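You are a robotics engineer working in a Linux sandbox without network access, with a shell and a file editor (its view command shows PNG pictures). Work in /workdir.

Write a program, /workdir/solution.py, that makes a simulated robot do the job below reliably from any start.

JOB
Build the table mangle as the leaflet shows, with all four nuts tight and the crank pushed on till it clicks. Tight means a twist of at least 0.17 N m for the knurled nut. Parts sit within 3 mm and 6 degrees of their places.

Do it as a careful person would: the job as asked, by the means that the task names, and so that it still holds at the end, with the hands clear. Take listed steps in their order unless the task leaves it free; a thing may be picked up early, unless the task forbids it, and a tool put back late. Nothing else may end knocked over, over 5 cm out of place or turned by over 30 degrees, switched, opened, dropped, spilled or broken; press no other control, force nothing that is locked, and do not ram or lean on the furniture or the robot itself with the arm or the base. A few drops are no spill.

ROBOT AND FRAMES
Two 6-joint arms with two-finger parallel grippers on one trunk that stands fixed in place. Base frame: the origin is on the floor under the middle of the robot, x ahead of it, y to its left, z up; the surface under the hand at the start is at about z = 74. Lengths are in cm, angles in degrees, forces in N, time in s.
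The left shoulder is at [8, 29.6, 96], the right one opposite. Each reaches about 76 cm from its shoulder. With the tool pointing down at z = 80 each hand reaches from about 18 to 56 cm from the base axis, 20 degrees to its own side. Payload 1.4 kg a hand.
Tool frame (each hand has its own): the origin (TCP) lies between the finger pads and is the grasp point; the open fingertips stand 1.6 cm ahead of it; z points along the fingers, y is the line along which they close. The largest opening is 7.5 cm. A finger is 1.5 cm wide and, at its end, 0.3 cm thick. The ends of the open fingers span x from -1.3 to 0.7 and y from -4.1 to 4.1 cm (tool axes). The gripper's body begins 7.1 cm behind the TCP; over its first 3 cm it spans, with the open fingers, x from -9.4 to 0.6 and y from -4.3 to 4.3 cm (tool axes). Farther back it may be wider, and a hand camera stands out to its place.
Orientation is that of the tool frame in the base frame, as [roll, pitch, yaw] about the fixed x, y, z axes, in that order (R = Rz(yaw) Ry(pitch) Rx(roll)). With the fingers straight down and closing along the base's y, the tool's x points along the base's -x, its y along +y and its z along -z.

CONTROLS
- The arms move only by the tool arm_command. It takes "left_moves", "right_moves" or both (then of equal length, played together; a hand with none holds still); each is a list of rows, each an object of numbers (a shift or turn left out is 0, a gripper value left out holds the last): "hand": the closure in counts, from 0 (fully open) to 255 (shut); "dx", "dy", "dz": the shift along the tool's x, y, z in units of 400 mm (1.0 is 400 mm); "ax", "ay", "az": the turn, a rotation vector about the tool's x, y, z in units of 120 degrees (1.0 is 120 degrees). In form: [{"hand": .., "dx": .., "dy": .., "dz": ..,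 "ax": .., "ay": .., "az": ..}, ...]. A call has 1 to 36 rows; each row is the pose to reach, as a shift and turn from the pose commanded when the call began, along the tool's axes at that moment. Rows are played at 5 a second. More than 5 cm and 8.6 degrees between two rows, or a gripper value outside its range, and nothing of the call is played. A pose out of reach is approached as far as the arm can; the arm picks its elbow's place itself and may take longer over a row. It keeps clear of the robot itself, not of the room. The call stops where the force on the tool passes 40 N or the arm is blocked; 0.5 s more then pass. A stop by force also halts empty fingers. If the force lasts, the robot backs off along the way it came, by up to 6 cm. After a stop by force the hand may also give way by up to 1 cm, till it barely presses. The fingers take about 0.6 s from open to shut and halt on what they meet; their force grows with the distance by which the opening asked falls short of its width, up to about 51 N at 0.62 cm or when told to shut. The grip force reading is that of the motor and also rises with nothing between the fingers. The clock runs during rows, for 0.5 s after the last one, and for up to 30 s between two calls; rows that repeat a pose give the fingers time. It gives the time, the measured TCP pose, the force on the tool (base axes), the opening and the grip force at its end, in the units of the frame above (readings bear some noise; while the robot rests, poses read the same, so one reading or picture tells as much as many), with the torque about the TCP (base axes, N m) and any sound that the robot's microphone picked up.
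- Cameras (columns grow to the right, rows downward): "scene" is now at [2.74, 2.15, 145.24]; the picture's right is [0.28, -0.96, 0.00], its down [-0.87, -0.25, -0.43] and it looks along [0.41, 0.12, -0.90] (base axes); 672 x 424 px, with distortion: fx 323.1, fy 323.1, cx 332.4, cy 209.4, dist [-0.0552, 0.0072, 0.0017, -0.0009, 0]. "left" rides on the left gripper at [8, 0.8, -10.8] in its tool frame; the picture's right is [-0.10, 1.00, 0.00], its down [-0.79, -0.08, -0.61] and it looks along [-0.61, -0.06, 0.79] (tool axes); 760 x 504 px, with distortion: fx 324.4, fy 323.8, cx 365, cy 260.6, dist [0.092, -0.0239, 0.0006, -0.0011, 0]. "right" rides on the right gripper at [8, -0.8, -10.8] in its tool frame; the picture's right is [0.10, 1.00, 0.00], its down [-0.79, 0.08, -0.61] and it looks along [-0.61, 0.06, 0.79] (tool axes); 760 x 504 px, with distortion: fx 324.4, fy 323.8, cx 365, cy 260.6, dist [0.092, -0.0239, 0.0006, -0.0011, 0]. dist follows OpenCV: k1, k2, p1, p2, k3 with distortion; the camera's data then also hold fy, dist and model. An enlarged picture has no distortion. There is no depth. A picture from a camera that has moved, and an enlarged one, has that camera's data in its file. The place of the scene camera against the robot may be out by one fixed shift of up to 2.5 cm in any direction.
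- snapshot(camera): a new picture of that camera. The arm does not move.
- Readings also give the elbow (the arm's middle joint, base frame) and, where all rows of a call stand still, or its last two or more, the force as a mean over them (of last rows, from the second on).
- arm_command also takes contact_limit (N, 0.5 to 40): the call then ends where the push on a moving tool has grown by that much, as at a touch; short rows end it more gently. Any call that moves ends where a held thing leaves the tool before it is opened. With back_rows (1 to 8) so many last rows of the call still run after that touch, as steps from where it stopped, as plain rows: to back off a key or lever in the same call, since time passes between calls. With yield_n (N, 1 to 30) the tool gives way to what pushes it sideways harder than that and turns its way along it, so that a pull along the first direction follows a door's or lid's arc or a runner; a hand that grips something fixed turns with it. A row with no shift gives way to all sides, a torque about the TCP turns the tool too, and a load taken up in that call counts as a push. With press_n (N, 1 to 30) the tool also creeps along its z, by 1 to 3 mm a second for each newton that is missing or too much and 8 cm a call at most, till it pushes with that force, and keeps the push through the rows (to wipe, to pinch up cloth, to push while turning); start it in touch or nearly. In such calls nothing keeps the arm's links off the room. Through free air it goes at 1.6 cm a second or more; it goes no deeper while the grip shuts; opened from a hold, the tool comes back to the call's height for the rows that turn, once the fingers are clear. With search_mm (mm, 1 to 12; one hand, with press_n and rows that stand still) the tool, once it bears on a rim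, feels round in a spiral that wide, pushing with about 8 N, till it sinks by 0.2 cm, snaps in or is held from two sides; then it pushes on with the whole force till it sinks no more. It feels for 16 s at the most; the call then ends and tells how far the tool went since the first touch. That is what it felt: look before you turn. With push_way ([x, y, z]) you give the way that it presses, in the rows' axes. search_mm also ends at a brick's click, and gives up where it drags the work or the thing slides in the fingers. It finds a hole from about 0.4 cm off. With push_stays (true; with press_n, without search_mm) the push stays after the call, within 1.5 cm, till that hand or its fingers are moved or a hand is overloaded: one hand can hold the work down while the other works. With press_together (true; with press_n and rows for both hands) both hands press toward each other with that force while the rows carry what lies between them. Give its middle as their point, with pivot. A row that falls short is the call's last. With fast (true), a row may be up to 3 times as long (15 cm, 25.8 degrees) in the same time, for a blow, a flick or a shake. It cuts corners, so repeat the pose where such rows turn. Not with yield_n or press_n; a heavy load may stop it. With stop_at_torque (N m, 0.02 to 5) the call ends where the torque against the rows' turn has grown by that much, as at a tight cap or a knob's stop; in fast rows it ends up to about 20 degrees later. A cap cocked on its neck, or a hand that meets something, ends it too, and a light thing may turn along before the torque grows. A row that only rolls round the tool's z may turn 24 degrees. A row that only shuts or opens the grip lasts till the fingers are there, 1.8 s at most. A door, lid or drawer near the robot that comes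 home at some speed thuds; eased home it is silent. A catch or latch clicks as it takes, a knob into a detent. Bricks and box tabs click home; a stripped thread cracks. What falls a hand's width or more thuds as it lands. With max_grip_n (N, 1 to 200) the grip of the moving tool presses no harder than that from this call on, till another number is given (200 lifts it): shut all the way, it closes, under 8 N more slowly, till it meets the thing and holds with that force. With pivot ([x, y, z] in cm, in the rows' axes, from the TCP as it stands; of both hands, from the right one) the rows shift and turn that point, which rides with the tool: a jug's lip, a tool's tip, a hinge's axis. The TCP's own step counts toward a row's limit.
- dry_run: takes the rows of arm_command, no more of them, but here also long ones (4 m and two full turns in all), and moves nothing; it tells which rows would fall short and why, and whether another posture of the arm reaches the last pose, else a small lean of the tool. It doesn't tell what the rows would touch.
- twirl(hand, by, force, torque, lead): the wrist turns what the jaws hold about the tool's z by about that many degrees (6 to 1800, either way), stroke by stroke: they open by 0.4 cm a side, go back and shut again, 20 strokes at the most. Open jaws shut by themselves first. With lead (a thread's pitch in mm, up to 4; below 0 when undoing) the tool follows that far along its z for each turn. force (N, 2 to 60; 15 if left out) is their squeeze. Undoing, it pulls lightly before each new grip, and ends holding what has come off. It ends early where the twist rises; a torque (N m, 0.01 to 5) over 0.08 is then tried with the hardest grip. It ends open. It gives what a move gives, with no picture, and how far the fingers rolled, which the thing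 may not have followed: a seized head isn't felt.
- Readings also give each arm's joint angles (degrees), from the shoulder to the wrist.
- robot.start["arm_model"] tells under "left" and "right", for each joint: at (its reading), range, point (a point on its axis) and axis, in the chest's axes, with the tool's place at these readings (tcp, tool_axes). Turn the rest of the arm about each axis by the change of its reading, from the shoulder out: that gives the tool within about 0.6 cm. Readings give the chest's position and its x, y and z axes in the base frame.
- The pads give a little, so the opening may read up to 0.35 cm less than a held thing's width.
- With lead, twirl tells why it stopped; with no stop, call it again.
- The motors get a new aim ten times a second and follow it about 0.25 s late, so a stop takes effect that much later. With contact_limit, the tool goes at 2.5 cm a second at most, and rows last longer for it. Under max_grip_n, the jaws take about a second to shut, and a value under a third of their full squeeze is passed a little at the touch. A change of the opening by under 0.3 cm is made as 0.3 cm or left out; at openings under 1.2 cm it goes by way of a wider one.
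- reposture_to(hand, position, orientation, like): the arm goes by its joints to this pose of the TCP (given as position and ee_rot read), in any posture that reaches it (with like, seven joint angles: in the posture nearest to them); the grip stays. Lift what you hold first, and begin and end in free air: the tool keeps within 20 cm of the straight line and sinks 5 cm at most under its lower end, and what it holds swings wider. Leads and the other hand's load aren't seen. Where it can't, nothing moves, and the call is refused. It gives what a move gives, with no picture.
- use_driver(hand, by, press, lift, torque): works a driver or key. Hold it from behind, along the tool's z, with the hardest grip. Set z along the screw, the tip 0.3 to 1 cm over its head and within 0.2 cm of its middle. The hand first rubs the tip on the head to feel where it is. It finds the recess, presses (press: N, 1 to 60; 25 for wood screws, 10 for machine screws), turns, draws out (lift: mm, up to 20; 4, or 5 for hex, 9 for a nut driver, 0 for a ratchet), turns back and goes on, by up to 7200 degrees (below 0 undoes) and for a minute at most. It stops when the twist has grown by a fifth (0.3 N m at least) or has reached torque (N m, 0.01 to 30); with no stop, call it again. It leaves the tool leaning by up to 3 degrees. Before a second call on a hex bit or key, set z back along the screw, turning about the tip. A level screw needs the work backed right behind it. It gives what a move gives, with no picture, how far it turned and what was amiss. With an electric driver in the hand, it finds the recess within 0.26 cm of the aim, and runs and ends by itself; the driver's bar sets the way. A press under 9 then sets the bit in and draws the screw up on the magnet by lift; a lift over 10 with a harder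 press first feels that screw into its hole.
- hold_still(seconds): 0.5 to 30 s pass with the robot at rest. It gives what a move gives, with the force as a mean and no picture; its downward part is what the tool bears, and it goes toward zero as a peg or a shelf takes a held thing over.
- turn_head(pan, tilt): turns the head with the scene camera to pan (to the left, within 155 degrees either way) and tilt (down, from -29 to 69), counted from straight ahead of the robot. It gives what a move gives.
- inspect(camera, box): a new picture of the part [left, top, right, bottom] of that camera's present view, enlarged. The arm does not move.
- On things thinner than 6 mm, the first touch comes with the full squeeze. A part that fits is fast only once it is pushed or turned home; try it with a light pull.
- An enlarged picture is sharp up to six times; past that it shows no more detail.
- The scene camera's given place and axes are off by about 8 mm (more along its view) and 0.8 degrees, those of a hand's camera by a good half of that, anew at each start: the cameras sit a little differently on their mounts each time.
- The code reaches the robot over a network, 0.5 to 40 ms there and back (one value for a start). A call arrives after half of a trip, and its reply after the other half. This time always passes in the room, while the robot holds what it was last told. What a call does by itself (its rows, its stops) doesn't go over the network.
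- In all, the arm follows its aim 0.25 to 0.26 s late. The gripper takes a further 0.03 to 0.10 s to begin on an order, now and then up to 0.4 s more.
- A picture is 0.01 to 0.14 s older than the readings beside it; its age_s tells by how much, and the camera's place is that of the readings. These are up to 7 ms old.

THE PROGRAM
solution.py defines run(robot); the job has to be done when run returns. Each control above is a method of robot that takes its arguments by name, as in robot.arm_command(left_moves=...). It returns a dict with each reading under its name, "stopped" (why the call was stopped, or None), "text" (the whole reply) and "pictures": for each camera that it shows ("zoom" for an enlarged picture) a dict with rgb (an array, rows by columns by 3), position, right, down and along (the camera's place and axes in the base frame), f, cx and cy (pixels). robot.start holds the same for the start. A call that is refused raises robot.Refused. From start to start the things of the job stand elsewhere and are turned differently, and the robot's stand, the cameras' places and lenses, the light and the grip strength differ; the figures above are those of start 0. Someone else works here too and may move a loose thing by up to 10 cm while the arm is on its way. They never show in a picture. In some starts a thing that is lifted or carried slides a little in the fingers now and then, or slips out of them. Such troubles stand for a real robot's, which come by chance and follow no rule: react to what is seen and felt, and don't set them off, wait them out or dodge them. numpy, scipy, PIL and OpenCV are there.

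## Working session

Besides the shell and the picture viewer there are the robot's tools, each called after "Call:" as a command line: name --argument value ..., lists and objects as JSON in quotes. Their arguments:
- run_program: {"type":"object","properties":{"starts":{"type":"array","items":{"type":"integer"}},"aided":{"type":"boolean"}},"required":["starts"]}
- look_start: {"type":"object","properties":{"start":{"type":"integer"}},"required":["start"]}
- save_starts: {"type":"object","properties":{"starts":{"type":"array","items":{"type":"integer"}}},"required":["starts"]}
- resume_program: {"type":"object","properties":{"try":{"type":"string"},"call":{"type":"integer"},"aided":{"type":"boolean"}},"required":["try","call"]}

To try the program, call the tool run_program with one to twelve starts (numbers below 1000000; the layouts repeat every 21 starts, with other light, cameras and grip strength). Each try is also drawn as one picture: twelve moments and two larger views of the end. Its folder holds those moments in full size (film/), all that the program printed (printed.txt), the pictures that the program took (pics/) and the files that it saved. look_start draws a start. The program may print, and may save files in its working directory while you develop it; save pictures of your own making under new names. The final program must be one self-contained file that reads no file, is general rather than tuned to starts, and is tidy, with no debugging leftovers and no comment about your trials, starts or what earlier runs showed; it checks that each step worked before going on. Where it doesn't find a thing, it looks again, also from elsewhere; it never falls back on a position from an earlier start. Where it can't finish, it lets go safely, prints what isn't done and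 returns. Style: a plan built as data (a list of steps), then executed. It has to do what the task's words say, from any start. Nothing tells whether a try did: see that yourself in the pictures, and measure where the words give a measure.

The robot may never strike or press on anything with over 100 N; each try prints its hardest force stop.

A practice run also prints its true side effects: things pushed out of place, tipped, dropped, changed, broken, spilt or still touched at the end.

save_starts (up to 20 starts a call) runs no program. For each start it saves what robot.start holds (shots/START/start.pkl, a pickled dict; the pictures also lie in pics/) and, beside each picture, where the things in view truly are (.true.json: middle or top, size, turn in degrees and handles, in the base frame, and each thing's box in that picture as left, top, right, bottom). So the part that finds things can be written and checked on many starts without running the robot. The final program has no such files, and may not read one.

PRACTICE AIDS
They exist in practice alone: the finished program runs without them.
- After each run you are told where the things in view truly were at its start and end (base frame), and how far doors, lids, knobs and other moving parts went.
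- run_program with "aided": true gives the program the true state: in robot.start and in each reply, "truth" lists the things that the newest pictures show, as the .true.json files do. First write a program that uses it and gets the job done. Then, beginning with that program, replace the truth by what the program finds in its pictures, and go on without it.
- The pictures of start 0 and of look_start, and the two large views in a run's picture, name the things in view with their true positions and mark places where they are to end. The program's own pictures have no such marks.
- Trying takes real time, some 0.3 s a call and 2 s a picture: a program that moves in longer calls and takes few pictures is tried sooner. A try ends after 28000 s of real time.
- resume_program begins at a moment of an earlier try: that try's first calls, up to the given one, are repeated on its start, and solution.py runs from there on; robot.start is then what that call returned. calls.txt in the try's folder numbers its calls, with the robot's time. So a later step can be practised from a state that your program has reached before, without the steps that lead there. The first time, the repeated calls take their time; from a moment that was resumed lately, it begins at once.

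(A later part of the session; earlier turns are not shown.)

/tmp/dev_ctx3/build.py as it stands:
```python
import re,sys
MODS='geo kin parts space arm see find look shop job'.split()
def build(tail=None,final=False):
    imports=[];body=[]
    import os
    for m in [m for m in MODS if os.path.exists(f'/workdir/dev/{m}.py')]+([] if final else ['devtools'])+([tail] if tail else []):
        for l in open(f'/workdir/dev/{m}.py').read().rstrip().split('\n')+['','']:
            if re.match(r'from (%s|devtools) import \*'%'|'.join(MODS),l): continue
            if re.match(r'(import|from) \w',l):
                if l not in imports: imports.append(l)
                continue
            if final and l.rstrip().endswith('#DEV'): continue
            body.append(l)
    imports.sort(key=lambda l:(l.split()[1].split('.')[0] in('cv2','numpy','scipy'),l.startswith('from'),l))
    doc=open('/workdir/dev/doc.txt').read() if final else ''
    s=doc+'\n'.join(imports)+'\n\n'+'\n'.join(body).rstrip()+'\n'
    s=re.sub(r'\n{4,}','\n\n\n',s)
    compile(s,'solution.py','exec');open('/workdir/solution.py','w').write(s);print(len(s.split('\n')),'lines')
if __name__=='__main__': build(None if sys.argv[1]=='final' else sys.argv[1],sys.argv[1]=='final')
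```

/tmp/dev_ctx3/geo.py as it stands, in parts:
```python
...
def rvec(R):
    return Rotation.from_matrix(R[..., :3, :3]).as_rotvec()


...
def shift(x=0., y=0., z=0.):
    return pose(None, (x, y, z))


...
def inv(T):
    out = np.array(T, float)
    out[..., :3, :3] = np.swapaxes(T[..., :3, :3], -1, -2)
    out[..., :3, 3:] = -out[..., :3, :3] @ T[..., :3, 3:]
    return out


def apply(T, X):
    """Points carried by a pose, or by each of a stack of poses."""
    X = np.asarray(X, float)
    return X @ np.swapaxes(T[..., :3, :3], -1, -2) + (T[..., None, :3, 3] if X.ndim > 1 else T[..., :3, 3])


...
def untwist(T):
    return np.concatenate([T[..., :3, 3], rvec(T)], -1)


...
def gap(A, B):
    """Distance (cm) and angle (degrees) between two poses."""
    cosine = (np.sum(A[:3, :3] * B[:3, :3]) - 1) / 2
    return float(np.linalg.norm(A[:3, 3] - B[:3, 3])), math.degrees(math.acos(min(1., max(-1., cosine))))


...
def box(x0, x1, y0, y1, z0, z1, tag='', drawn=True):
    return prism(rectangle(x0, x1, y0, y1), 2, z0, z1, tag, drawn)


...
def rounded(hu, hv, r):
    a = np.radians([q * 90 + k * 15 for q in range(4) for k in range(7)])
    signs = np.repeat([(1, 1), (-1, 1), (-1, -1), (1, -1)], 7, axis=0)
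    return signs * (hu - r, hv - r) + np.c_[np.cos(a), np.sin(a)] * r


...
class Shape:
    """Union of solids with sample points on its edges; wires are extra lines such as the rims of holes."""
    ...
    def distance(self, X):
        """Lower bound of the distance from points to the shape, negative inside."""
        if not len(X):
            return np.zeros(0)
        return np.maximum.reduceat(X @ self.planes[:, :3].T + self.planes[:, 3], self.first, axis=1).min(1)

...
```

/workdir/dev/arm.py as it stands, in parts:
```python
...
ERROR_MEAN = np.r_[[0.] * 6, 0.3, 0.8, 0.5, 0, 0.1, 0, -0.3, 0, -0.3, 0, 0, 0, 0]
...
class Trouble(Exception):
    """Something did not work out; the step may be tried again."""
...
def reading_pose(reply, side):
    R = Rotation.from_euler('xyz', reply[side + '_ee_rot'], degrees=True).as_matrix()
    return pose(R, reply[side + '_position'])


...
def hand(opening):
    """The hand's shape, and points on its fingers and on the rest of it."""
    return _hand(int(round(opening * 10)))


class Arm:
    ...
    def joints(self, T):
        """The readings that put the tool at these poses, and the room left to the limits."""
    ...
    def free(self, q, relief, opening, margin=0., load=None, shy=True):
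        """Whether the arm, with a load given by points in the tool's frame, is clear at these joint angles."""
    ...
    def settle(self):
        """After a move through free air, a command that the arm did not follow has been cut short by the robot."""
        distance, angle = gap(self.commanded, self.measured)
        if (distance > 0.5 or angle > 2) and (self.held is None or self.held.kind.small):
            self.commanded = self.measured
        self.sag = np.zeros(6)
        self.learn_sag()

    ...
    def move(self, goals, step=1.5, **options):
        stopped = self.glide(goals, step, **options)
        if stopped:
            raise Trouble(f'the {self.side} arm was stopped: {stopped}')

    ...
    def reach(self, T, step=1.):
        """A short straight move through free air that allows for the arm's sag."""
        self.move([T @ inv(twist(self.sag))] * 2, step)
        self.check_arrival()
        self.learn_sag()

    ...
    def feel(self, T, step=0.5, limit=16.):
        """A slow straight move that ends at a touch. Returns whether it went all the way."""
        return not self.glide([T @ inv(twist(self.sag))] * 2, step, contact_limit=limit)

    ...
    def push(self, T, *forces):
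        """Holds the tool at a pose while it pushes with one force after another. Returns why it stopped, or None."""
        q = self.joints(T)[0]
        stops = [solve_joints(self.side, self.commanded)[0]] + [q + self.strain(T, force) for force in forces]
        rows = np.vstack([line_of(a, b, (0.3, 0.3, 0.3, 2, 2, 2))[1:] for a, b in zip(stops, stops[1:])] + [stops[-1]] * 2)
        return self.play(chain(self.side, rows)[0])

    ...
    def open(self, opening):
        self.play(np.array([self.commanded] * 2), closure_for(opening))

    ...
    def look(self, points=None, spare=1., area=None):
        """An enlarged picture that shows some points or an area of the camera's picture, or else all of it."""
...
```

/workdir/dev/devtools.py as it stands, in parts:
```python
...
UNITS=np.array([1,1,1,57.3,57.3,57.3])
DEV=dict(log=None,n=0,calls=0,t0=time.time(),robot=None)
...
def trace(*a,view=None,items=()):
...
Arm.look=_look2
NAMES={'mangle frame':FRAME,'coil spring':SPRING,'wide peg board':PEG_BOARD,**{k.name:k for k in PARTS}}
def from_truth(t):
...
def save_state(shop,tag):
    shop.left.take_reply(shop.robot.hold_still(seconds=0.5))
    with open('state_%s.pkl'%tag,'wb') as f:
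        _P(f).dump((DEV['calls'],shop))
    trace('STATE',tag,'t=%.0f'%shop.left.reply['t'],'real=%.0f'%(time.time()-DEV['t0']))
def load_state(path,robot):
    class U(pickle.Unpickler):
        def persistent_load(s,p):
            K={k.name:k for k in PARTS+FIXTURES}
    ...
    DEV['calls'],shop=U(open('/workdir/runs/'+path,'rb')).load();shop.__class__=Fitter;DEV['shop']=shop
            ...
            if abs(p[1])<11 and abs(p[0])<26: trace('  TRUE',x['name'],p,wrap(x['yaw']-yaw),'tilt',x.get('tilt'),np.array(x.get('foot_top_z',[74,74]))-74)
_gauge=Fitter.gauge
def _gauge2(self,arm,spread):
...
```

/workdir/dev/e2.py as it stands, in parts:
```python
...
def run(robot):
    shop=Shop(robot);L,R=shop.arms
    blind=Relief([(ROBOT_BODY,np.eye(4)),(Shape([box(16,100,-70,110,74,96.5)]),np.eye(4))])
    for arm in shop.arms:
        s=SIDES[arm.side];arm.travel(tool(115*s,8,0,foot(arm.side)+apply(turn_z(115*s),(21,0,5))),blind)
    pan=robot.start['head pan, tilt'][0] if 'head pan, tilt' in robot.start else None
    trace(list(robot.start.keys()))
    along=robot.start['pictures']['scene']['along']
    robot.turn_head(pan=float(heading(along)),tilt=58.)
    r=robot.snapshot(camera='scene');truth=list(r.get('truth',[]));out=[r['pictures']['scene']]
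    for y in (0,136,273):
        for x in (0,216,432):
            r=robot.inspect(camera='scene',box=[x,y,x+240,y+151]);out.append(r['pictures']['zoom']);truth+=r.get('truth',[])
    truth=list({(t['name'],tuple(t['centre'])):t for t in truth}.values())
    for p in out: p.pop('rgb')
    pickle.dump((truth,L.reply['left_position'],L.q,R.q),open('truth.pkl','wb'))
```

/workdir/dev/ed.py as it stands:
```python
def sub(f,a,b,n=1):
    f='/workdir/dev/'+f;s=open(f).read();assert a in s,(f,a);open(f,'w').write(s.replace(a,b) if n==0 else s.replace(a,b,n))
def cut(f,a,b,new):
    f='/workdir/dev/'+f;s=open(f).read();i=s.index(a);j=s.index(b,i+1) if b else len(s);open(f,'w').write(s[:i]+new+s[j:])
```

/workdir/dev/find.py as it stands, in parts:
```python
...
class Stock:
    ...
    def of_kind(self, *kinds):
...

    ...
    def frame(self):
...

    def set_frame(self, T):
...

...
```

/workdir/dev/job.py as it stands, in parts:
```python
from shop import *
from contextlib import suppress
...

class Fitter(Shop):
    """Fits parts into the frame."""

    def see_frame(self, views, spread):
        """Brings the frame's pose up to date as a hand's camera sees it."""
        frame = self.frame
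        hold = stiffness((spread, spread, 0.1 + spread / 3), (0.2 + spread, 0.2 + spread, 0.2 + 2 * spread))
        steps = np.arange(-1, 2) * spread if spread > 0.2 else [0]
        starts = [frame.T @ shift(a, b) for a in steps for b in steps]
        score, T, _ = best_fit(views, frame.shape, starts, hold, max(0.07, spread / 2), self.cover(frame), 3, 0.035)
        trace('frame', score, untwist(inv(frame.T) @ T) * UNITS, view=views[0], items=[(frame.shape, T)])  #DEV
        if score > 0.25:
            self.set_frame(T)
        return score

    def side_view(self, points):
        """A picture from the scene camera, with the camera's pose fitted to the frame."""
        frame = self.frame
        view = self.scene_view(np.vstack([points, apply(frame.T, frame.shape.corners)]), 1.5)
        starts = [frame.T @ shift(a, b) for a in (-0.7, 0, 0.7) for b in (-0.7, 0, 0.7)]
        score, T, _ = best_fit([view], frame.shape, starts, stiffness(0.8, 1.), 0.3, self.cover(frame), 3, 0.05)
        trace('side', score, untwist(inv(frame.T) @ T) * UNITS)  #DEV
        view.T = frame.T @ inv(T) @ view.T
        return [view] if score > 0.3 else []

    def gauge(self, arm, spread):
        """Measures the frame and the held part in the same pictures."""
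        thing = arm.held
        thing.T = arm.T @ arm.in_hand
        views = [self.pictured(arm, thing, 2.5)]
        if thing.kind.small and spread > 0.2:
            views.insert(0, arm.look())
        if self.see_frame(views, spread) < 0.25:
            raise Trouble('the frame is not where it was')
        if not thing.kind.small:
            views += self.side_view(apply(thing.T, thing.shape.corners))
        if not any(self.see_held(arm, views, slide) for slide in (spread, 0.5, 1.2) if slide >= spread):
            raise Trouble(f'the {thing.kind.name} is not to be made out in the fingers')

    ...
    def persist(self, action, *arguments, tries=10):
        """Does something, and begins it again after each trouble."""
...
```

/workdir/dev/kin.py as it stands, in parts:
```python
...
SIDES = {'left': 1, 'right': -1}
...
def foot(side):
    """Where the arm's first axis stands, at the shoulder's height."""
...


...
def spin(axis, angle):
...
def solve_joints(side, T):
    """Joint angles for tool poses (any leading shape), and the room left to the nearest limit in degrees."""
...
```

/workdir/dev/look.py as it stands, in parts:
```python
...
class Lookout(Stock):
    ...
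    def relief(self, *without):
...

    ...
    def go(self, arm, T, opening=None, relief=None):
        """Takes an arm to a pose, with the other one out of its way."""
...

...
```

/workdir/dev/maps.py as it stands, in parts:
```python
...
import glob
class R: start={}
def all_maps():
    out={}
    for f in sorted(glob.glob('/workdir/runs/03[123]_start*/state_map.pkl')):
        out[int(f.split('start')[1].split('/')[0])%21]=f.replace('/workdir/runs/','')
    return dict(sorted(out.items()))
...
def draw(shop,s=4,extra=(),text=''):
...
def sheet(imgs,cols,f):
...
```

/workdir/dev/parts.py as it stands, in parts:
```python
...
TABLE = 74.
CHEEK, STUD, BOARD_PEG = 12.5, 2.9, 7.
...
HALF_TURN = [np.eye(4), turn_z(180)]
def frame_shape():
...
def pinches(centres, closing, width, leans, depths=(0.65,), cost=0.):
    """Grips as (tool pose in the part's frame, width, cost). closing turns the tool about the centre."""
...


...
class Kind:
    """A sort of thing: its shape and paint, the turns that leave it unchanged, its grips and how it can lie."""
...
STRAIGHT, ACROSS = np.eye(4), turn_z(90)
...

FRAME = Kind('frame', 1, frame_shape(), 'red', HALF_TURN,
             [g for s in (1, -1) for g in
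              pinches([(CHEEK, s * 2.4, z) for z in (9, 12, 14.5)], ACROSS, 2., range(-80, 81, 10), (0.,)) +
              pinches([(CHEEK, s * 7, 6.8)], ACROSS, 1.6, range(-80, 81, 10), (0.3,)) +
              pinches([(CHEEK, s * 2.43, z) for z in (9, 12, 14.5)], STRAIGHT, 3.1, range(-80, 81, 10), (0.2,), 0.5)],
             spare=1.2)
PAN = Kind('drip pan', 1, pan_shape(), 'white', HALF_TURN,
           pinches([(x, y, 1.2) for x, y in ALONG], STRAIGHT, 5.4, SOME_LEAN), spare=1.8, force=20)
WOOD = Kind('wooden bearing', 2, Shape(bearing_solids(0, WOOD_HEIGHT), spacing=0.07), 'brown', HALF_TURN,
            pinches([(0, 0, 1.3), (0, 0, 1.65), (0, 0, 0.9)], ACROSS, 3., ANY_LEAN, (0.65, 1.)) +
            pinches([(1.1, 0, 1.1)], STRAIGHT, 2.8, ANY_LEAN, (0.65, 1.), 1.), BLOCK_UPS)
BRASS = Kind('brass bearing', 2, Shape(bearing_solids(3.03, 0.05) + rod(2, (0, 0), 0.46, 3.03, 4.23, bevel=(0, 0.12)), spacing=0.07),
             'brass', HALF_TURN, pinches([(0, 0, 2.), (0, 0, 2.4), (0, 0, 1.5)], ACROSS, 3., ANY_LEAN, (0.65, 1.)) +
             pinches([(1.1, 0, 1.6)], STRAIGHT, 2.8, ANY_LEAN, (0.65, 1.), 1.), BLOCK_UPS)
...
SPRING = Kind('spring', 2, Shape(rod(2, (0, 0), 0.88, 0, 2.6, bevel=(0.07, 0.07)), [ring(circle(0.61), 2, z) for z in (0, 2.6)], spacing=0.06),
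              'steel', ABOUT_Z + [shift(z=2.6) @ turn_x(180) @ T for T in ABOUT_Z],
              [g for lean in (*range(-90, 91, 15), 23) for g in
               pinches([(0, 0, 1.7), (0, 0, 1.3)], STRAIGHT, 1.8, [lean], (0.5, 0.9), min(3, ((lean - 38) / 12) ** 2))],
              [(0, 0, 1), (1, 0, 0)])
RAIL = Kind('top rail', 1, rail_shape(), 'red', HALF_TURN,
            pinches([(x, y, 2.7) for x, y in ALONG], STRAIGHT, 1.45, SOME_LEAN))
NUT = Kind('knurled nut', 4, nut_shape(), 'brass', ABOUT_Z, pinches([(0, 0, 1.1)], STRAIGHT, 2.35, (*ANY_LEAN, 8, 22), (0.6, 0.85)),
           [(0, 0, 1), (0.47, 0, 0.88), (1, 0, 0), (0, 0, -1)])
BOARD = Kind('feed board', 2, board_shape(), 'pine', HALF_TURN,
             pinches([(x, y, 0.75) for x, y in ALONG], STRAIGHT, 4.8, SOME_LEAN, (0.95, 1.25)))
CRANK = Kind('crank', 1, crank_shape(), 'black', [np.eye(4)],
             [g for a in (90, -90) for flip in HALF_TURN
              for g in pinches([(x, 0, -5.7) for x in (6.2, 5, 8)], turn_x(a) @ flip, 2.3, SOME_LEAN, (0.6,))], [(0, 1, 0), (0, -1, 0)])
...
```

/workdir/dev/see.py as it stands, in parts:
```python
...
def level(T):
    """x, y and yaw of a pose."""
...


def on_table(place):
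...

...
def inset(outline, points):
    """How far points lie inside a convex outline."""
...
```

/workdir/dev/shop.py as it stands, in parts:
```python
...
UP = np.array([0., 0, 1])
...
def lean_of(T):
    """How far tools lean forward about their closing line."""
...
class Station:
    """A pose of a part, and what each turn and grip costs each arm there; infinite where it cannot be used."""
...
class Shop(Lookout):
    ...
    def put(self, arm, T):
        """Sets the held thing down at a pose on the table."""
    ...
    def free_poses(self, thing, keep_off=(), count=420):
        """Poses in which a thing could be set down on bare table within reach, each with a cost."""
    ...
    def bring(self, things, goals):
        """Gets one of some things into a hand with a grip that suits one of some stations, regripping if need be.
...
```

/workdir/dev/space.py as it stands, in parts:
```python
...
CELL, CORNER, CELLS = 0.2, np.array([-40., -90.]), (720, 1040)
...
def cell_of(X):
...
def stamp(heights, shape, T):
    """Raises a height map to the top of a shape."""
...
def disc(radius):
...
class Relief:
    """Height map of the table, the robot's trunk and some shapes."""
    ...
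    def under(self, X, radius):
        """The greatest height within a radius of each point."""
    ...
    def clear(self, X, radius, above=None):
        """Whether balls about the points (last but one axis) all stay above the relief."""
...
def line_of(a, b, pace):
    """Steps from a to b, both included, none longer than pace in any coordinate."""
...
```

```bash
cd /workdir/dev; cat e1.py | cut -c1-200; cat > d7.py <<'E'
from maps import *
shop=load_state(all_maps()[8],R);L=shop.left;shop.arms=[L];L.errors=ERROR_MEAN
F=shop.frame;shop.things=[F];ok={}
F.T=on_table([45,30,0]);rel=shop.relief()
for g,w in zip(FRAME.grips,FRAME.widths):
    T=F.T@g;_,fp,bp=hand(w+1.2)
    d=min(F.shape.distance(apply(g,fp)).min()+.3,F.shape.distance(apply(g,bp)).min()-.4,apply(g,bp)[:,2].min()-3)
    c=rel.clear(apply(T,fp),.1) and rel.clear(apply(T,bp),.6,.3)
    if d>0: ok.setdefault((w,round(g[1,3]+g[1,2]*0),round(g[2,3])),[]).append('%d%s'%(lean_of(g),'' if c else '*'))
for k,v in ok.items(): print(k,' '.join(v))
E
python3 d7.py
```

```text
from devtools import *
@guarded
def run(robot):
    shop=load_state('/workdir/runs/011_start0/state_cal.pkl',robot);L,R=shop.arms;F=shop.frame
    goal=shift(-14,0)@F.T
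    G,w,c=pick_grip(shop,L,F,[goal]);trace('grip',G[:3,3],G[:3,2],w,c)
    L.travel(shop.approach(F.T@G)[-1],shop.relief(),7.5)
    shop.check_frame([L.look(apply(F.T,F.shape.corners))])
    L.move(shop.approach(F.T@G,[3]),1.,closure=closure_for(w+1.2));shop.check_frame([L.look(apply(F.T,F.shape.corners))])
    L.move(F.T@G,1.);L.close(200);trace('closed',L['width'],L['wrist_force'],L['torque'])
    F0=F.T;H=inv(L.T)@F.T
    for U in between(F0,goal,1.5,7):
        trace(L.glide(U@G,.5),L['width'],L['wrist_force'],L['torque'],untwist(inv(L.commanded)@L.measured)*UNITS,untwist(inv(F0)@L.T@H)*UNITS)
        if level(L.T@H)[0]<F0[0,3]-7: break
    shop.set_frame(L.T@H);shop.check_frame([L.look(apply(F.T,F.shape.corners))],1.)
    L.glide(L.T);L.open(w+1.2);L.move(raised(L.T,3));shop.check_frame([L.look(apply(F.T,F.shape.corners))],1.)
    L.move(raised(L.T,5))
    shop.park(L);robot.turn_head(pan=40,tilt=45);robot.snapshot(camera='scene');trace([t for t in robot.truth if t['name'] not in NAMES or t['name'] in ('crank','wide peg board')])
(np.float64(2.0), 2, 9) -59 -50
(np.float64(2.0), 2, 12) -70 -59 -50 -40 -29 -20*
(np.float64(2.0), 2, 15) -80* -70 -59 -50 -40 -29 -20
(np.float64(1.6), 7, 7) -50 -40 -29
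(np.float64(3.1), 2, 12) -80 -70 -59 -50 -40 -29* 50* 59* 70 80
(np.float64(3.1), 2, 15) -80 -70 -59 -50 -40 -29 -20 20 29 40 50 59 70
(np.float64(3.1), 2, 14) 80
(np.float64(2.0), -2, 9) 70
(np.float64(2.0), -2, 12) 50* 59 70 80
(np.float64(2.0), -2, 14) 40 50 59 70 80
(np.float64(1.6), -7, 7) 40* 50 59
(np.float64(3.1), -2, 12) -80 -70 -59 -50 -40 -29* 50* 59* 70 80
(np.float64(3.1), -2, 15) -80 -70 -59 -50 -40 -29 -20 20 29 40 50 59 70
(np.float64(3.1), -2, 14) 80
```

```bash
cd /workdir/dev; cat > move.py <<'E'
from shop import *

# ---------------------------------------------------------------- moving things over the table

GYRATION, FRAME_FRICTION, STRIDE = 13., 24., 2.
FOOTPRINT = np.vstack([line_of(a, b, 1.6)[1:] for loop in [rounded(14.95, 7.43, 2)[::3]] for a, b in zip(loop, np.roll(loop, 1, 0))] +
                      [[(x, y) for x in (-13.3, -11.7, 11.7, 13.3) for y in (-9.4, 9.4)]]) @ (1, 1j)
HOLDS = np.array([x + 1j * y for x in (CHEEK, -CHEEK) for y in (2.4, -2.4, BOARD_PEG, -BOARD_PEG)])
HOLD_OF_GRIP = np.abs((FRAME.grips[:, :2, 3] @ (1, 1j))[:, None] - HOLDS).argmin(1)
MOVABLE = {RAIL: 1.5, PAN: 2.5, BOARD: 3., CRANK: 4., WOOD: 1., BRASS: 1., SPRING: 1., NUT: 1.}


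def dragged(middle, facing, hold, step):
    """The frame after a short drag by one of its points. Places and directions on the table are complex numbers."""
    lever = facing * hold
    turn = np.exp(1j * (step * lever.conj()).imag / (GYRATION ** 2 + np.abs(lever) ** 2))
    return middle + step + lever * (1 - turn), facing * turn


def drag_force(lever, step):
    """The force that makes the frame follow such a drag."""
    spin_rate = (step * lever.conj()).imag / (GYRATION ** 2 + np.abs(lever) ** 2)
    slide = step - 1j * spin_rate * lever
    return FRAME_FRICTION * slide / np.hypot(np.abs(slide), GYRATION * spin_rate)


def frame_pose(middle, facing):
    return on_table([middle.real, middle.imag, np.angle(facing, deg=True)])


def discomfort(middle, facing):
    """How badly a place of the frame suits the work of the left arm on it."""
    out = middle - foot('left')[:2] @ (1, 1j)
    studs = np.abs(out[..., None] + facing[..., None] * HOLDS[[0, 1, 4, 5]])
    skew = np.abs((facing * out.conj()).real) / np.abs(out)
    return ((np.maximum(0, studs - 40) / 6) ** 2 + (np.maximum(0, 26 - studs) / 3) ** 2).sum(-1) + (np.maximum(0, np.abs(out) - 37) / 3) ** 2 + (skew / 0.45) ** 2


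@lru_cache(None)
def frame_grip_table(side):
    """For each hold, distance and heading of the frame, the grips that an arm can take, as bits."""
    distance, angle = np.meshgrid(np.arange(90.), np.radians(np.arange(0, 360, 5)), indexing='ij')
    F = np.tile(np.eye(4), distance.shape + (1, 1))
    F[..., :3, :3], F[..., 0, 3], F[..., 1:3, 3] = spin(2, angle), foot(side)[0] + distance, (foot(side)[1], TABLE)
    table = np.zeros((len(HOLDS),) + distance.shape, np.int64)
    for g, hold in enumerate(HOLD_OF_GRIP):
        table[hold] |= (solve_joints(side, F @ FRAME.grips[g])[1] > 9) << np.sum(HOLD_OF_GRIP[:g] == hold)
    return table


def frame_grips_at(middle, facing, hold):
    """The grips, as bits, that the arms can take on a hold of the frame."""
    bits = 0
    for side in SIDES:
        out = middle - foot(side)[:2] @ (1, 1j)
        angle = np.round(np.angle(facing / out, deg=True) / 5).astype(int) % 72
        bits = bits << 30 | frame_grip_table(side)[hold, np.minimum(89, np.round(np.abs(out)).astype(int)), angle]
    return bits


class Drag:
    """A straight pull on a hold of the frame, with the places that the frame passes."""

    def __init__(self, middle, facing, hold, step, count):
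        self.hold, self.step, self.places = hold, step, [(middle, facing)]
        for _ in range(count):
            self.places.append(dragged(*self.places[-1], HOLDS[hold], step))
        self.poses = np.array([frame_pose(*place) for place in self.places])


class Mover(Shop):
    """Drags the frame, and whatever else is out of reach, to where the hands can work."""

    def chart(self, things, margin):
        """For each cell of the table, as bits, which of some things lie within a margin; the last bit is for all else."""
        cells = np.stack(np.meshgrid(*map(np.arange, CELLS), indexing='ij'), -1) * CELL + CORNER
        fixed = [(t.shape, t.T) for t in self.things if t not in things and t is not self.frame]
        chart = ((Relief(fixed).under(cells, margin) > TABLE + 0.1) | (inset(self.outline, cells) < margin - 1)) << len(things)
        for bit, thing in enumerate(things):
            heights = np.zeros(CELLS, np.float32)
            stamp(heights, thing.shape, thing.T)
            chart |= (cv2.dilate(heights, disc(margin / CELL)) > 0) << bit
        return chart

    def frame_ways(self, banned):
        """The best series of drags for the frame, and the things that lie in its way. Some first drags are banned."""
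        things = self.of_kind(*MOVABLE)
        prices, hard, soft = [MOVABLE[t.kind] for t in things], self.chart(things, 0.3), self.chart(things, 1.4)

        def met(chart, middle, facing):
            points = middle[..., None] + facing[..., None] * FOOTPRINT
            return np.bitwise_or.reduce(chart[cell_of(np.stack([points.real, points.imag], -1))], -1)

        def price(bits):
            return sum(p * (bits >> bit & 1) for bit, p in enumerate(prices))

        middle, facing = (self.frame.T[:2, [3, 0]].T @ (1, 1j))[:, None]
        hold, steps = np.arange(len(HOLDS))[:, None], STRIDE * np.exp(1j * np.radians(np.arange(0, 360, 15)))
        best, close = (discomfort(middle, facing)[0], [], 0), met(soft, middle, facing) & ~(1 << len(things))
        costs, struck, ways = np.zeros(1), np.zeros(1, int), [[]]
        for depth in range(6):
            m, f, cost, bits = (a[:, None, None] + np.zeros((len(HOLDS), len(steps)), a.dtype) for a in (middle, facing, costs, struck))
            grips, layers = frame_grips_at(m, f, hold), []
            cost += 0.5 + 0.1 * (np.abs(HOLDS.imag) < 5)[:, None]
            for k in banned * (depth == 0):
                cost[0, k] = np.inf
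            for _ in range(11):
                m, f = dragged(m, f, HOLDS[hold], steps)
                grips = grips & frame_grips_at(m, f, hold)
                live = np.nonzero((grips > 0) & np.isfinite(cost))
                touched, near = met(hard, m[live], f[live]), met(soft, m[live], f[live])
                bits, cost, before = bits.copy(), np.full(cost.shape, np.inf), cost[live]
                bits[live] |= touched | near & ~close
                cost[live] = np.where(touched >> len(things), np.inf, before + 0.04 + 0.6 * (near >> len(things)) + 0.2 * (near & close > 0))
                layers.append((m, f, cost, bits))
            m, f, cost, bits = map(np.array, zip(*layers))
            live = np.nonzero(np.isfinite(cost))
            m, f, cost, bits = m[live], f[live], cost[live], bits[live]
            total = cost + price(bits) + discomfort(m, f)
            cells = np.c_[m.real / 2.5, m.imag / 2.5, np.angle(f) * 7, bits].round()[np.argsort(total)]
            chosen = np.argsort(total)[np.sort(np.unique(cells, axis=0, return_index=True)[1])[:120]]
            if not len(chosen):
                break
            ways = [ways[b] + [(middle[b], facing[b], h, steps[d], n + 1)] for n, b, h, d in np.transpose(live)[chosen]]
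            middle, facing, costs, struck = m[chosen], f[chosen], cost[chosen], bits[chosen]
            best = min(best, (total[chosen[0]], ways[0], struck[0]), key=lambda b: b[0])
        trace('ways', best[0], len(best[1]))  #DEV
        return [Drag(*drag) for drag in best[1]], [t for bit, t in enumerate(things) if best[2] >> bit & 1]
E
cat > /tmp/e.py <<'E'
from ed import *
cut('parts.py',"FRAME = Kind('frame'","PAN = Kind(",'''FRAME = Kind('frame', 1, frame_shape(), 'red', HALF_TURN,
             [(T @ grip, width, cost) for T in HALF_TURN for s in (1, -1) for grip, width, cost in
              pinches([(s * CHEEK, -BOARD_PEG, 7.1)], ACROSS, 1.6, (35, 45, 55), (0.3,)) +
              pinches([(s * CHEEK, BOARD_PEG, 7.1)], ACROSS, 1.6, (-30, -45), (0.3,)) +
              pinches([(s * CHEEK, -2.6, 12)], ACROSS, 2., (50, 60, 70), (0.2,), 1.) +
              pinches([(s * CHEEK, 2.6, 12)], ACROSS, 2., (-30, -45), (0.2,), 1.) +
              pinches([(-CHEEK, s * 2.45, 10.4)], STRAIGHT, 3.1, (50, 60, 70), (0.,), 1.) +
              pinches([(-CHEEK, s * 2.45, 14.)], STRAIGHT, 3.1, (30, 40), (0.2,), 2.) +
              pinches([(CHEEK, s * 2.45, 12)], STRAIGHT, 3.1, (-30, -45), (0.2,), 1.5)], spare=1.1)
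''')
sub('job.py','from shop import *','from move import *')
sub('job.py','class Fitter(Shop)','class Fitter(Mover)')
sub('build.py','look shop job','look shop move job')
E
PYTHONPATH=. python3 /tmp/e.py; python3 d7.py
cat > d8.py <<'E'
from maps import *
import sys
imgs=[]
for n,f in all_maps().items():
    if len(sys.argv)>1 and str(n) not in sys.argv[1:]: continue
    shop=load_state(f,R);t0=time.time()
    drags,things=shop.frame_ways([])
    P=drags[-1].places[-1] if drags else shop.frame.T[:2,[3,0]].T@(1,1j);o=P[0]-(6+30j)
    print(n,'%.1fs'%(time.time()-t0),[(int(d.hold),int(np.angle(d.step,deg=True)),2*len(d.poses)-2) for d in drags],[t.kind.name[-6:] for t in things],'r=%.0f psi=%.0f disc=%.1f'%(abs(o),np.angle(P[1]/o,deg=True),discomfort(np.array(P[0]),np.array(P[1]))))
    imgs.append(draw(shop,3,[(FRAME.shape,T,(255,0,0) if d is drags[-1] else (0,0,0)) for d in drags for T in d.poses[-1:]],str(n))[20:290,60:450])
sheet(imgs,4,'maps1.png')
E
python3 d8.py
```

```text
(np.float64(1.6), -7, 7) 45 55 45 55 -29 -45 -29 -45
(np.float64(1.6), 7, 7) -29 -45 -29 -45 45 55 45 55
(np.float64(2.0), -3, 12) 50 59 70 50 59 70 -29 -45 -29 -45
(np.float64(2.0), 3, 12) -29 -45 -29 -45 50 59 70 50 59 70
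(np.float64(3.1), 2, 10) 70 70
(np.float64(3.1), 2, 14) 40 29* 40
(np.float64(3.1), 2, 12) -29* -45 -29* -45
(np.float64(3.1), -2, 10) 70 70
(np.float64(3.1), -2, 14) 29* 40 40
(np.float64(3.1), -2, 12) -29* -45 -29* -45Traceback (most recent call last):
  File "/workdir/dev/d8.py", line 7, in <module>
    drags,things=shop.frame_ways([])
                 ~~~~~~~~~~~~~~~^^^^
  File "/workdir/dev/move.py", line 127, in frame_ways
    trace('ways', best[0], len(best[1]))  #DEV
    ^^^^^
NameError: name 'trace' is not defined. Did you mean: 'Trace'? Or did you forget to import 'trace'?
```

```bash
cd /workdir/dev; cat > /tmp/e.py <<'E'
from ed import *
sub('parts.py',"pinches([(-CHEEK, s * 2.45, 10.4)], STRAIGHT, 3.1, (50, 60, 70), (0.,), 1.)","pinches([(-CHEEK, s * 2.45, 10.2)], STRAIGHT, 3.1, (60, 70), (-0.4,), 1.) +\n              pinches([(-CHEEK, s * 2.45, 12.)], STRAIGHT, 3.1, (50,), (-0.4,), 1.5)")
sub('parts.py',"STRAIGHT, 3.1, (30, 40), (0.2,), 2.)","STRAIGHT, 3.1, (40,), (0.,), 2.)")
sub('parts.py',"STRAIGHT, 3.1, (-30, -45), (0.2,), 1.5)","STRAIGHT, 3.1, (-35, -45), (0.,), 1.5)")
sub('maps.py',"class R:","import builtins;builtins.trace=lambda *a,**k:None;builtins.UNITS=UNITS\nclass R:")
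E
PYTHONPATH=. python3 /tmp/e.py; python3 d7.py | tail -7; python3 d8.py
```

```text
(np.float64(2.0), 3, 12) -29 -45 -29 -45 50 59 70 50 59 70
(np.float64(3.1), 2, 10) 70* 70*
(np.float64(3.1), 2, 14) 40 40
(np.float64(3.1), 2, 12) -35* -45 50* -35* -45
(np.float64(3.1), -2, 10) 70* 70*
(np.float64(3.1), -2, 12) 50* -35* -45 -35* -45
(np.float64(3.1), -2, 14) 40 40
0 1.9s [(1, -149, 10), (5, 135, 10), (7, -165, 8)] ['p rail'] r=31 psi=-111 disc=0.6
1 1.6s [(6, 165, 22), (0, 165, 12)] ['p rail', 'earing', 'spring'] r=37 psi=100 disc=0.5
2 1.5s [(6, -120, 18), (2, 165, 10), (0, 180, 14)] ['p rail', ' board'] r=31 psi=84 disc=0.1
3 1.9s [(5, 105, 12), (3, -165, 20)] ['p rail', 'ip pan'] r=31 psi=-71 disc=0.5
4 1.9s [(0, 180, 6), (4, 180, 6)] [] r=38 psi=102 disc=0.9
5 1.5s [(4, 180, 14), (2, 150, 10)] ['p rail'] r=37 psi=92 disc=0.2
6 2.4s [(6, -165, 12), (2, 180, 20)] ['spring'] r=32 psi=72 disc=0.5
7 2.4s [(3, -135, 10), (7, 150, 14), (7, 165, 4)] ['p rail'] r=32 psi=-104 disc=0.3
8 2.2s [] [] r=38 psi=84 disc=0.8
9 2.3s [(4, 150, 22), (4, 180, 12), (6, -120, 10)] ['p rail', 'earing', 'ed nut', 'spring'] r=34 psi=71 disc=0.7
10 2.0s [(1, -135, 16), (5, 165, 20)] ['p rail', 'ed nut', 'spring'] r=37 psi=-90 disc=0.1
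11 1.7s [(2, -149, 6), (6, 165, 18)] ['p rail'] r=36 psi=90 disc=0.0
12 1.6s [(3, -135, 20), (7, 165, 14)] ['p rail'] r=29 psi=-99 disc=0.1
13 1.7s [(4, -165, 10), (2, 165, 18)] ['p rail', 'spring'] r=37 psi=76 disc=0.7
14 1.7s [(1, 180, 18), (7, 165, 8)] ['p rail', 'earing', 'earing'] r=33 psi=-139 disc=4.4
15 1.7s [(3, -135, 16), (7, 180, 12), (3, -59, 4), (7, 150, 6)] [' board', 'earing'] r=36 psi=-105 disc=0.5
16 2.0s [(4, 165, 12)] [] r=36 psi=94 disc=0.1
17 2.3s [(2, -135, 4)] [] r=38 psi=97 disc=0.4
18 1.7s [(2, -165, 10), (4, 165, 18)] ['p rail'] r=38 psi=96 disc=0.4
19 1.6s [(4, -120, 18), (2, 165, 20), (0, 180, 6)] ['ed nut'] r=38 psi=93 disc=0.6
```

View /workdir/pics/maps1.png

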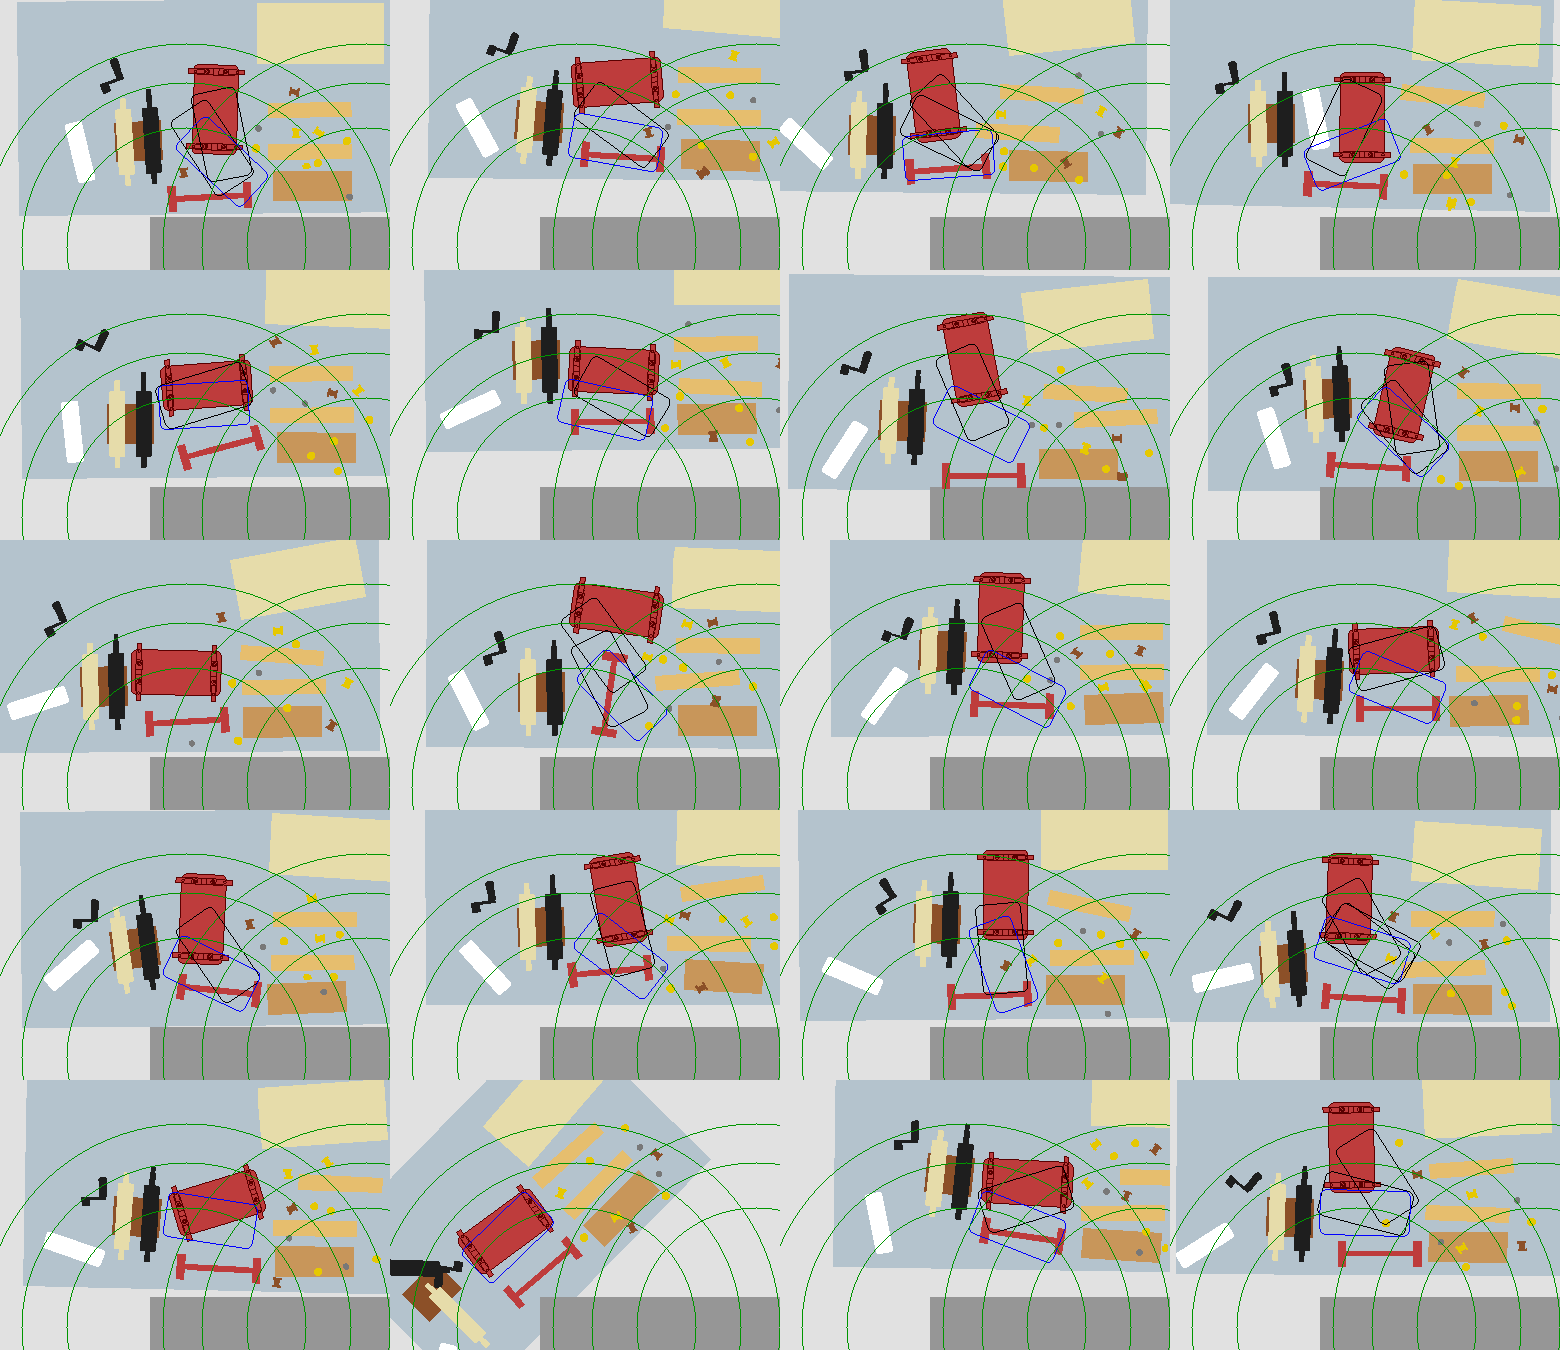

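```bash
cd /workdir/dev; cat >> move.py <<'E'

    def grip_for(self, drag):
        """The arm and the number of the grip that suit a drag best, or None."""
        options, around, whole = [], self.relief(self.frame), self.relief()
        for arm in self.arms:
            for g in np.nonzero(HOLD_OF_GRIP == drag.hold)[0]:
                tools, opening = drag.poses @ FRAME.grips[g], FRAME.widths[g] + FRAME.spare
                q, room = arm.joints(np.concatenate([tools[[0, -1]] @ shift(z=-RUN_UP), tools]))
                if room.min() > 3 and arm.free(q, around, opening, 0.4, shy=False).all() and arm.free(q[0], whole, opening, shy=False):
                    options.append((FRAME.costs[g] + 0.3 * max(0, 15 - room.min()), arm, g))
        return min(options, key=lambda o: o[0])[1:] if options else None

    def drag_frame(self, drag, arm, g):
        """Grips the frame and pulls it along."""
        frame, grip, width = self.frame, FRAME.grips[g], FRAME.widths[g]
        self.go(arm, frame.T @ grip @ shift(z=-RUN_UP), width + FRAME.spare)
        self.follow_frame(arm, 0.8)
        arm.reach(frame.T @ grip @ shift(z=-3))
        self.follow_frame(arm, 0.2)
        arrived = arm.feel(frame.T @ grip)
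        if arrived:
            arm.close(200)
        trace('frame grip', arm.side, g, arm['width'], untwist(inv(frame.T @ grip) @ arm.T) * UNITS, np.array(arm['wrist_force']))  #DEV
        if arrived and abs(arm['width'] + 0.1 - width) < 0.5:
            start, held = frame.T @ inv(drag.poses[0]), inv(frame.T) @ arm.T
            for (_, facing), T in zip(drag.places, start @ drag.poses):
                force = drag_force(facing * HOLDS[drag.hold], drag.step)
                stopped = arm.push(T @ held, np.array([force.real, force.imag, 0]))
                trace('drag', force.real, force.imag, np.array(arm['wrist_force']), np.array(arm['torque']), arm['width'], (arm.T - T @ held)[:3, 3], rvec(arm.T @ inv(T @ held)) * 57.3, *frame_truth(self, T))  #DEV
                if stopped or gap(arm.T, T @ held)[0] > 3 or arm['width'] < width - 0.7:
                    break
            for _ in range(2):
                arm.push(arm.T, 0 * UP)
            self.set_frame(on_table(level(arm.T @ inv(held))))
        else:
            arm.commanded = arm.measured
        arm.open(width + FRAME.spare)
        arm.move(arm.aim @ shift(z=-RUN_UP), 1.)
        arm.settle()
        self.follow_frame(arm, 1.5)
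        trace('dragged', level(frame.T) - level(drag.poses[-1]), *frame_truth(self, frame.T))  #DEV

    def follow_frame(self, arm, spread):
        if self.see_frame([arm.look()], spread) < 0.3:
            raise Trouble('the frame is not where it was')
        self.set_frame(on_table(level(self.frame.T)) if spread > 1 else self.frame.T)

    def clear_away(self, thing, keep_off):
        """Sets a thing down somewhere off some shapes."""
        relief = self.relief(thing)
        stops = [Station(thing.kind, T, self.arms, relief, cost=c) for c, T in self.free_poses(thing, keep_off)]
        if not stops:
            raise Trouble(f'there is no room to set the {thing.kind.name} aside')
        arm, _, T = self.bring([thing], stops)
        self.put(arm, T)

    def place_frame(self):
        """Clears the way and drags the frame till it stands where the arms can work on it."""
        banned = []
        for _ in range(40):
            drags, things = self.frame_ways(banned)
            trace('way', [(int(d.hold), int(np.angle(d.step, deg=True)), 2 * len(d.poses) - 2) for d in drags], [t.kind.name for t in things])  #DEV
            if not drags:
                return
            choice = self.grip_for(drags[0])
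            if things:
                self.clear_away(min(things, key=lambda t: t.shape.radius), [(LANE, T) for drag in drags for T in drag.poses[::-2]])
            elif choice:
                self.drag_frame(drags[0], *choice)
            banned = [] if things or choice else banned + [(drags[0].hold, drags[0].way)]
        raise Trouble('the frame does not come to stand within reach')
E
cat > /tmp/e.py <<'E'
from ed import *
s=open('job.py').read()
a=s.index('    def see_frame(');b=s.index('    def side_view(')
body=s[a:b];open('job.py','w').write(s[:a]+s[b:])
sub('move.py','    def chart(self',body+'    def chart(self')
sub('move.py',"GYRATION, FRAME_FRICTION, STRIDE = 13., 24., 2.","GYRATION, FRAME_FRICTION, RUN_UP = 13., 24., 6.\nSTRIDES = 2 * np.exp(1j * np.radians(np.arange(0, 360, 15)))\nLANE = Shape([box(-16.5, 16.5, -10.5, 10.5, 0, 8)])")
sub('move.py',"""hold, step, count):
        self.hold, self.step, self.places = hold, step, [(middle, facing)]""","""hold, way, count):
        self.hold, self.way, self.step, self.places = hold, way, STRIDES[way], [(middle, facing)]""")
sub('move.py',"HOLDS[hold], step))\n        self.poses","HOLDS[hold], self.step))\n        self.poses")
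sub('move.py',"        hold, steps = np.arange(len(HOLDS))[:, None], STRIDE * np.exp(1j * np.radians(np.arange(0, 360, 15)))\n","        hold = np.arange(len(HOLDS))[:, None]\n")
sub('move.py',"len(steps))","len(STRIDES))")
sub('move.py',"HOLDS[hold], steps)","HOLDS[hold], STRIDES)")
sub('move.py',"h, steps[d], n + 1)","h, d, n + 1)")
sub('move.py',"cost[0, k] = np.inf","cost[0][k] = np.inf")
sub('move.py',"[:120]]","[:300]]")
sub('parts.py',"pinches([(-CHEEK, s * 2.45, 10.2)], STRAIGHT, 3.1, (60, 70), (-0.4,), 1.) +\n              pinches([(-CHEEK, s * 2.45, 12.)], STRAIGHT, 3.1, (50,), (-0.4,), 1.5)","pinches([(-CHEEK, s * 2.45, 12.2)], STRAIGHT, 3.1, (50, 62), (-0.4,), 1.5)")
sub('devtools.py',"_gauge=Fitter.gauge",'''def frame_truth(shop,T):
    if not shop.robot.truth: return []
    F=[x for x in shop.robot.snapshot(camera='scene')['truth'] if x['name']=='mangle frame'][0];c=apply(T,FRAME.shape.centre)
    return ['TRUE',np.array(F['centre'])-c,(F['yaw']-level(T)[2]+90)%180-90,'tilt',F.get('tilt')]
_gauge=Fitter.gauge''')
E
PYTHONPATH=. python3 /tmp/e.py; python3 d7.py | tail -6;  python3 d8.py 0 14 9
cat > e8.py <<'E'
from devtools import *
def resume_map(robot):
    import glob
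    p=[x for x in robot.start['truth'] if x['name']=='mangle frame'][0]['centre']
    best=None
    for f in glob.glob('/workdir/runs/03[123]_start*/state_map.pkl'):
        shop=load_state(f.replace('/workdir/runs/',''),robot);d=np.abs(shop.left.reply['left_position'] and reading_pose(robot.start,'left')[:3,3]-shop.left.commanded[:3,3]).sum()+np.linalg.norm(shop.frame.centre-p)
        if best is None or d<best[0]: best=d,f
    return load_state(best[1].replace('/workdir/runs/',''),robot)
@guarded
def run(robot):
    shop=load_state('031_start33/state_map.pkl',robot)
    shop.persist(shop.place_frame,tries=3);save_state(shop,'frame')
E
python3 build.py e8; grep STATE ../runs/031_start33/log.txt
```

```text
(np.float64(2.0), -3, 12) 50 59 70 50 59 70 -29 -45 -29 -45
(np.float64(2.0), 3, 12) -29 -45 -29 -45 50 59 70 50 59 70
(np.float64(3.1), 2, 12) 62* -35* -45 50* 62* -35* -45
(np.float64(3.1), 2, 14) 40 40
(np.float64(3.1), -2, 12) 50* 62* -35* -45 62* -35* -45
(np.float64(3.1), -2, 14) 40 40
0 4.4s [(1, -149, 10), (5, 135, 10), (7, -165, 8)] ['p rail'] r=31 psi=-111 disc=0.6
9 4.3s [(4, 119, 20), (5, -165, 22), (6, -120, 10), (2, 180, 8)] ['p rail', 'ed nut', 'spring'] r=33 psi=85 disc=0.0
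14 4.0s [(1, 180, 18), (7, 165, 8)] ['p rail', 'earing', 'earing'] r=33 psi=-139 disc=4.4
2666 lines
c121 STATE map t=276 real=687
```

Call:
resume_program --try "031_start33" --call 121 --aided true

```text
start 33: the program ran to its end; ended at 477 s after 89 calls; force stops 0; side effects: none; picture: runs/034_start33/film.png
truly, at the start (base frame, cm): mangle frame middle [54.3, 24.5, 84.7], turned -3.0 degrees; drip pan middle [39.3, 68.5, 75.0], turned 133.0 degrees; drive roller middle [46.9, 42.9, 77.4], turned 97.0 degrees; top roller middle [44.5, 51.4, 77.4], turned -83.0 degrees; wooden bearing middle [22.4, -21.6, 75.8], turned 111.0 degrees; brass bearing middle [47.6, -14.7, 76.1], turned 93.0 degrees; coil spring middle [45.1, 4.4, 75.3], turned -30.0 degrees; feed board middle [39.5, -12.0, 74.6], turned -90.0 degrees; wooden bearing middle [52.7, 8.8, 75.1], turned 6.0 degrees; brass bearing middle [61.0, -12.1, 76.1], turned 100.0 degrees; coil spring middle [29.7, -15.5, 76.2], turned -17.0 degrees; feed board middle [54.0, -13.0, 74.6], turned -91.0 degrees; top rail middle [30.6, 19.3, 75.9], turned -96.0 degrees; knurled nut middle [34.8, -10.1, 75.1], turned 98.0 degrees; knurled nut middle [34.8, -18.9, 74.8], turned -42.0 degrees; knurled nut middle [48.9, -21.2, 74.8], turned 91.0 degrees
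truly, at the end (base frame, cm): mangle frame middle [38.0, 22.7, 84.7], turned 56.0 degrees; drip pan middle [39.3, 68.5, 75.0], turned 133.0 degrees; drive roller middle [46.9, 42.9, 77.4], turned 97.0 degrees; top roller middle [44.5, 51.4, 77.4], turned -83.0 degrees; wooden bearing middle [22.4, -21.6, 75.8], turned 111.0 degrees; brass bearing middle [47.6, -14.7, 76.1], turned 93.0 degrees; coil spring middle [45.1, 4.4, 75.3], turned -30.0 degrees; feed board middle [39.5, -12.0, 74.6], turned -90.0 degrees; wooden bearing middle [52.7, 8.8, 75.1], turned 6.0 degrees; brass bearing middle [61.0, -12.1, 76.1], turned 100.0 degrees; coil spring middle [29.7, -15.5, 76.2], turned -17.0 degrees; feed board middle [54.0, -13.0, 74.6], turned -91.0 degrees; top rail middle [25.5, 68.6, 75.9], turned 89.0 degrees; knurled nut middle [34.8, -10.1, 75.1], turned 98.0 degrees; knurled nut middle [34.8, -18.9, 74.8], turned -42.0 degrees; knurled nut middle [48.9, -21.2, 74.8], turned 91.0 degrees
```

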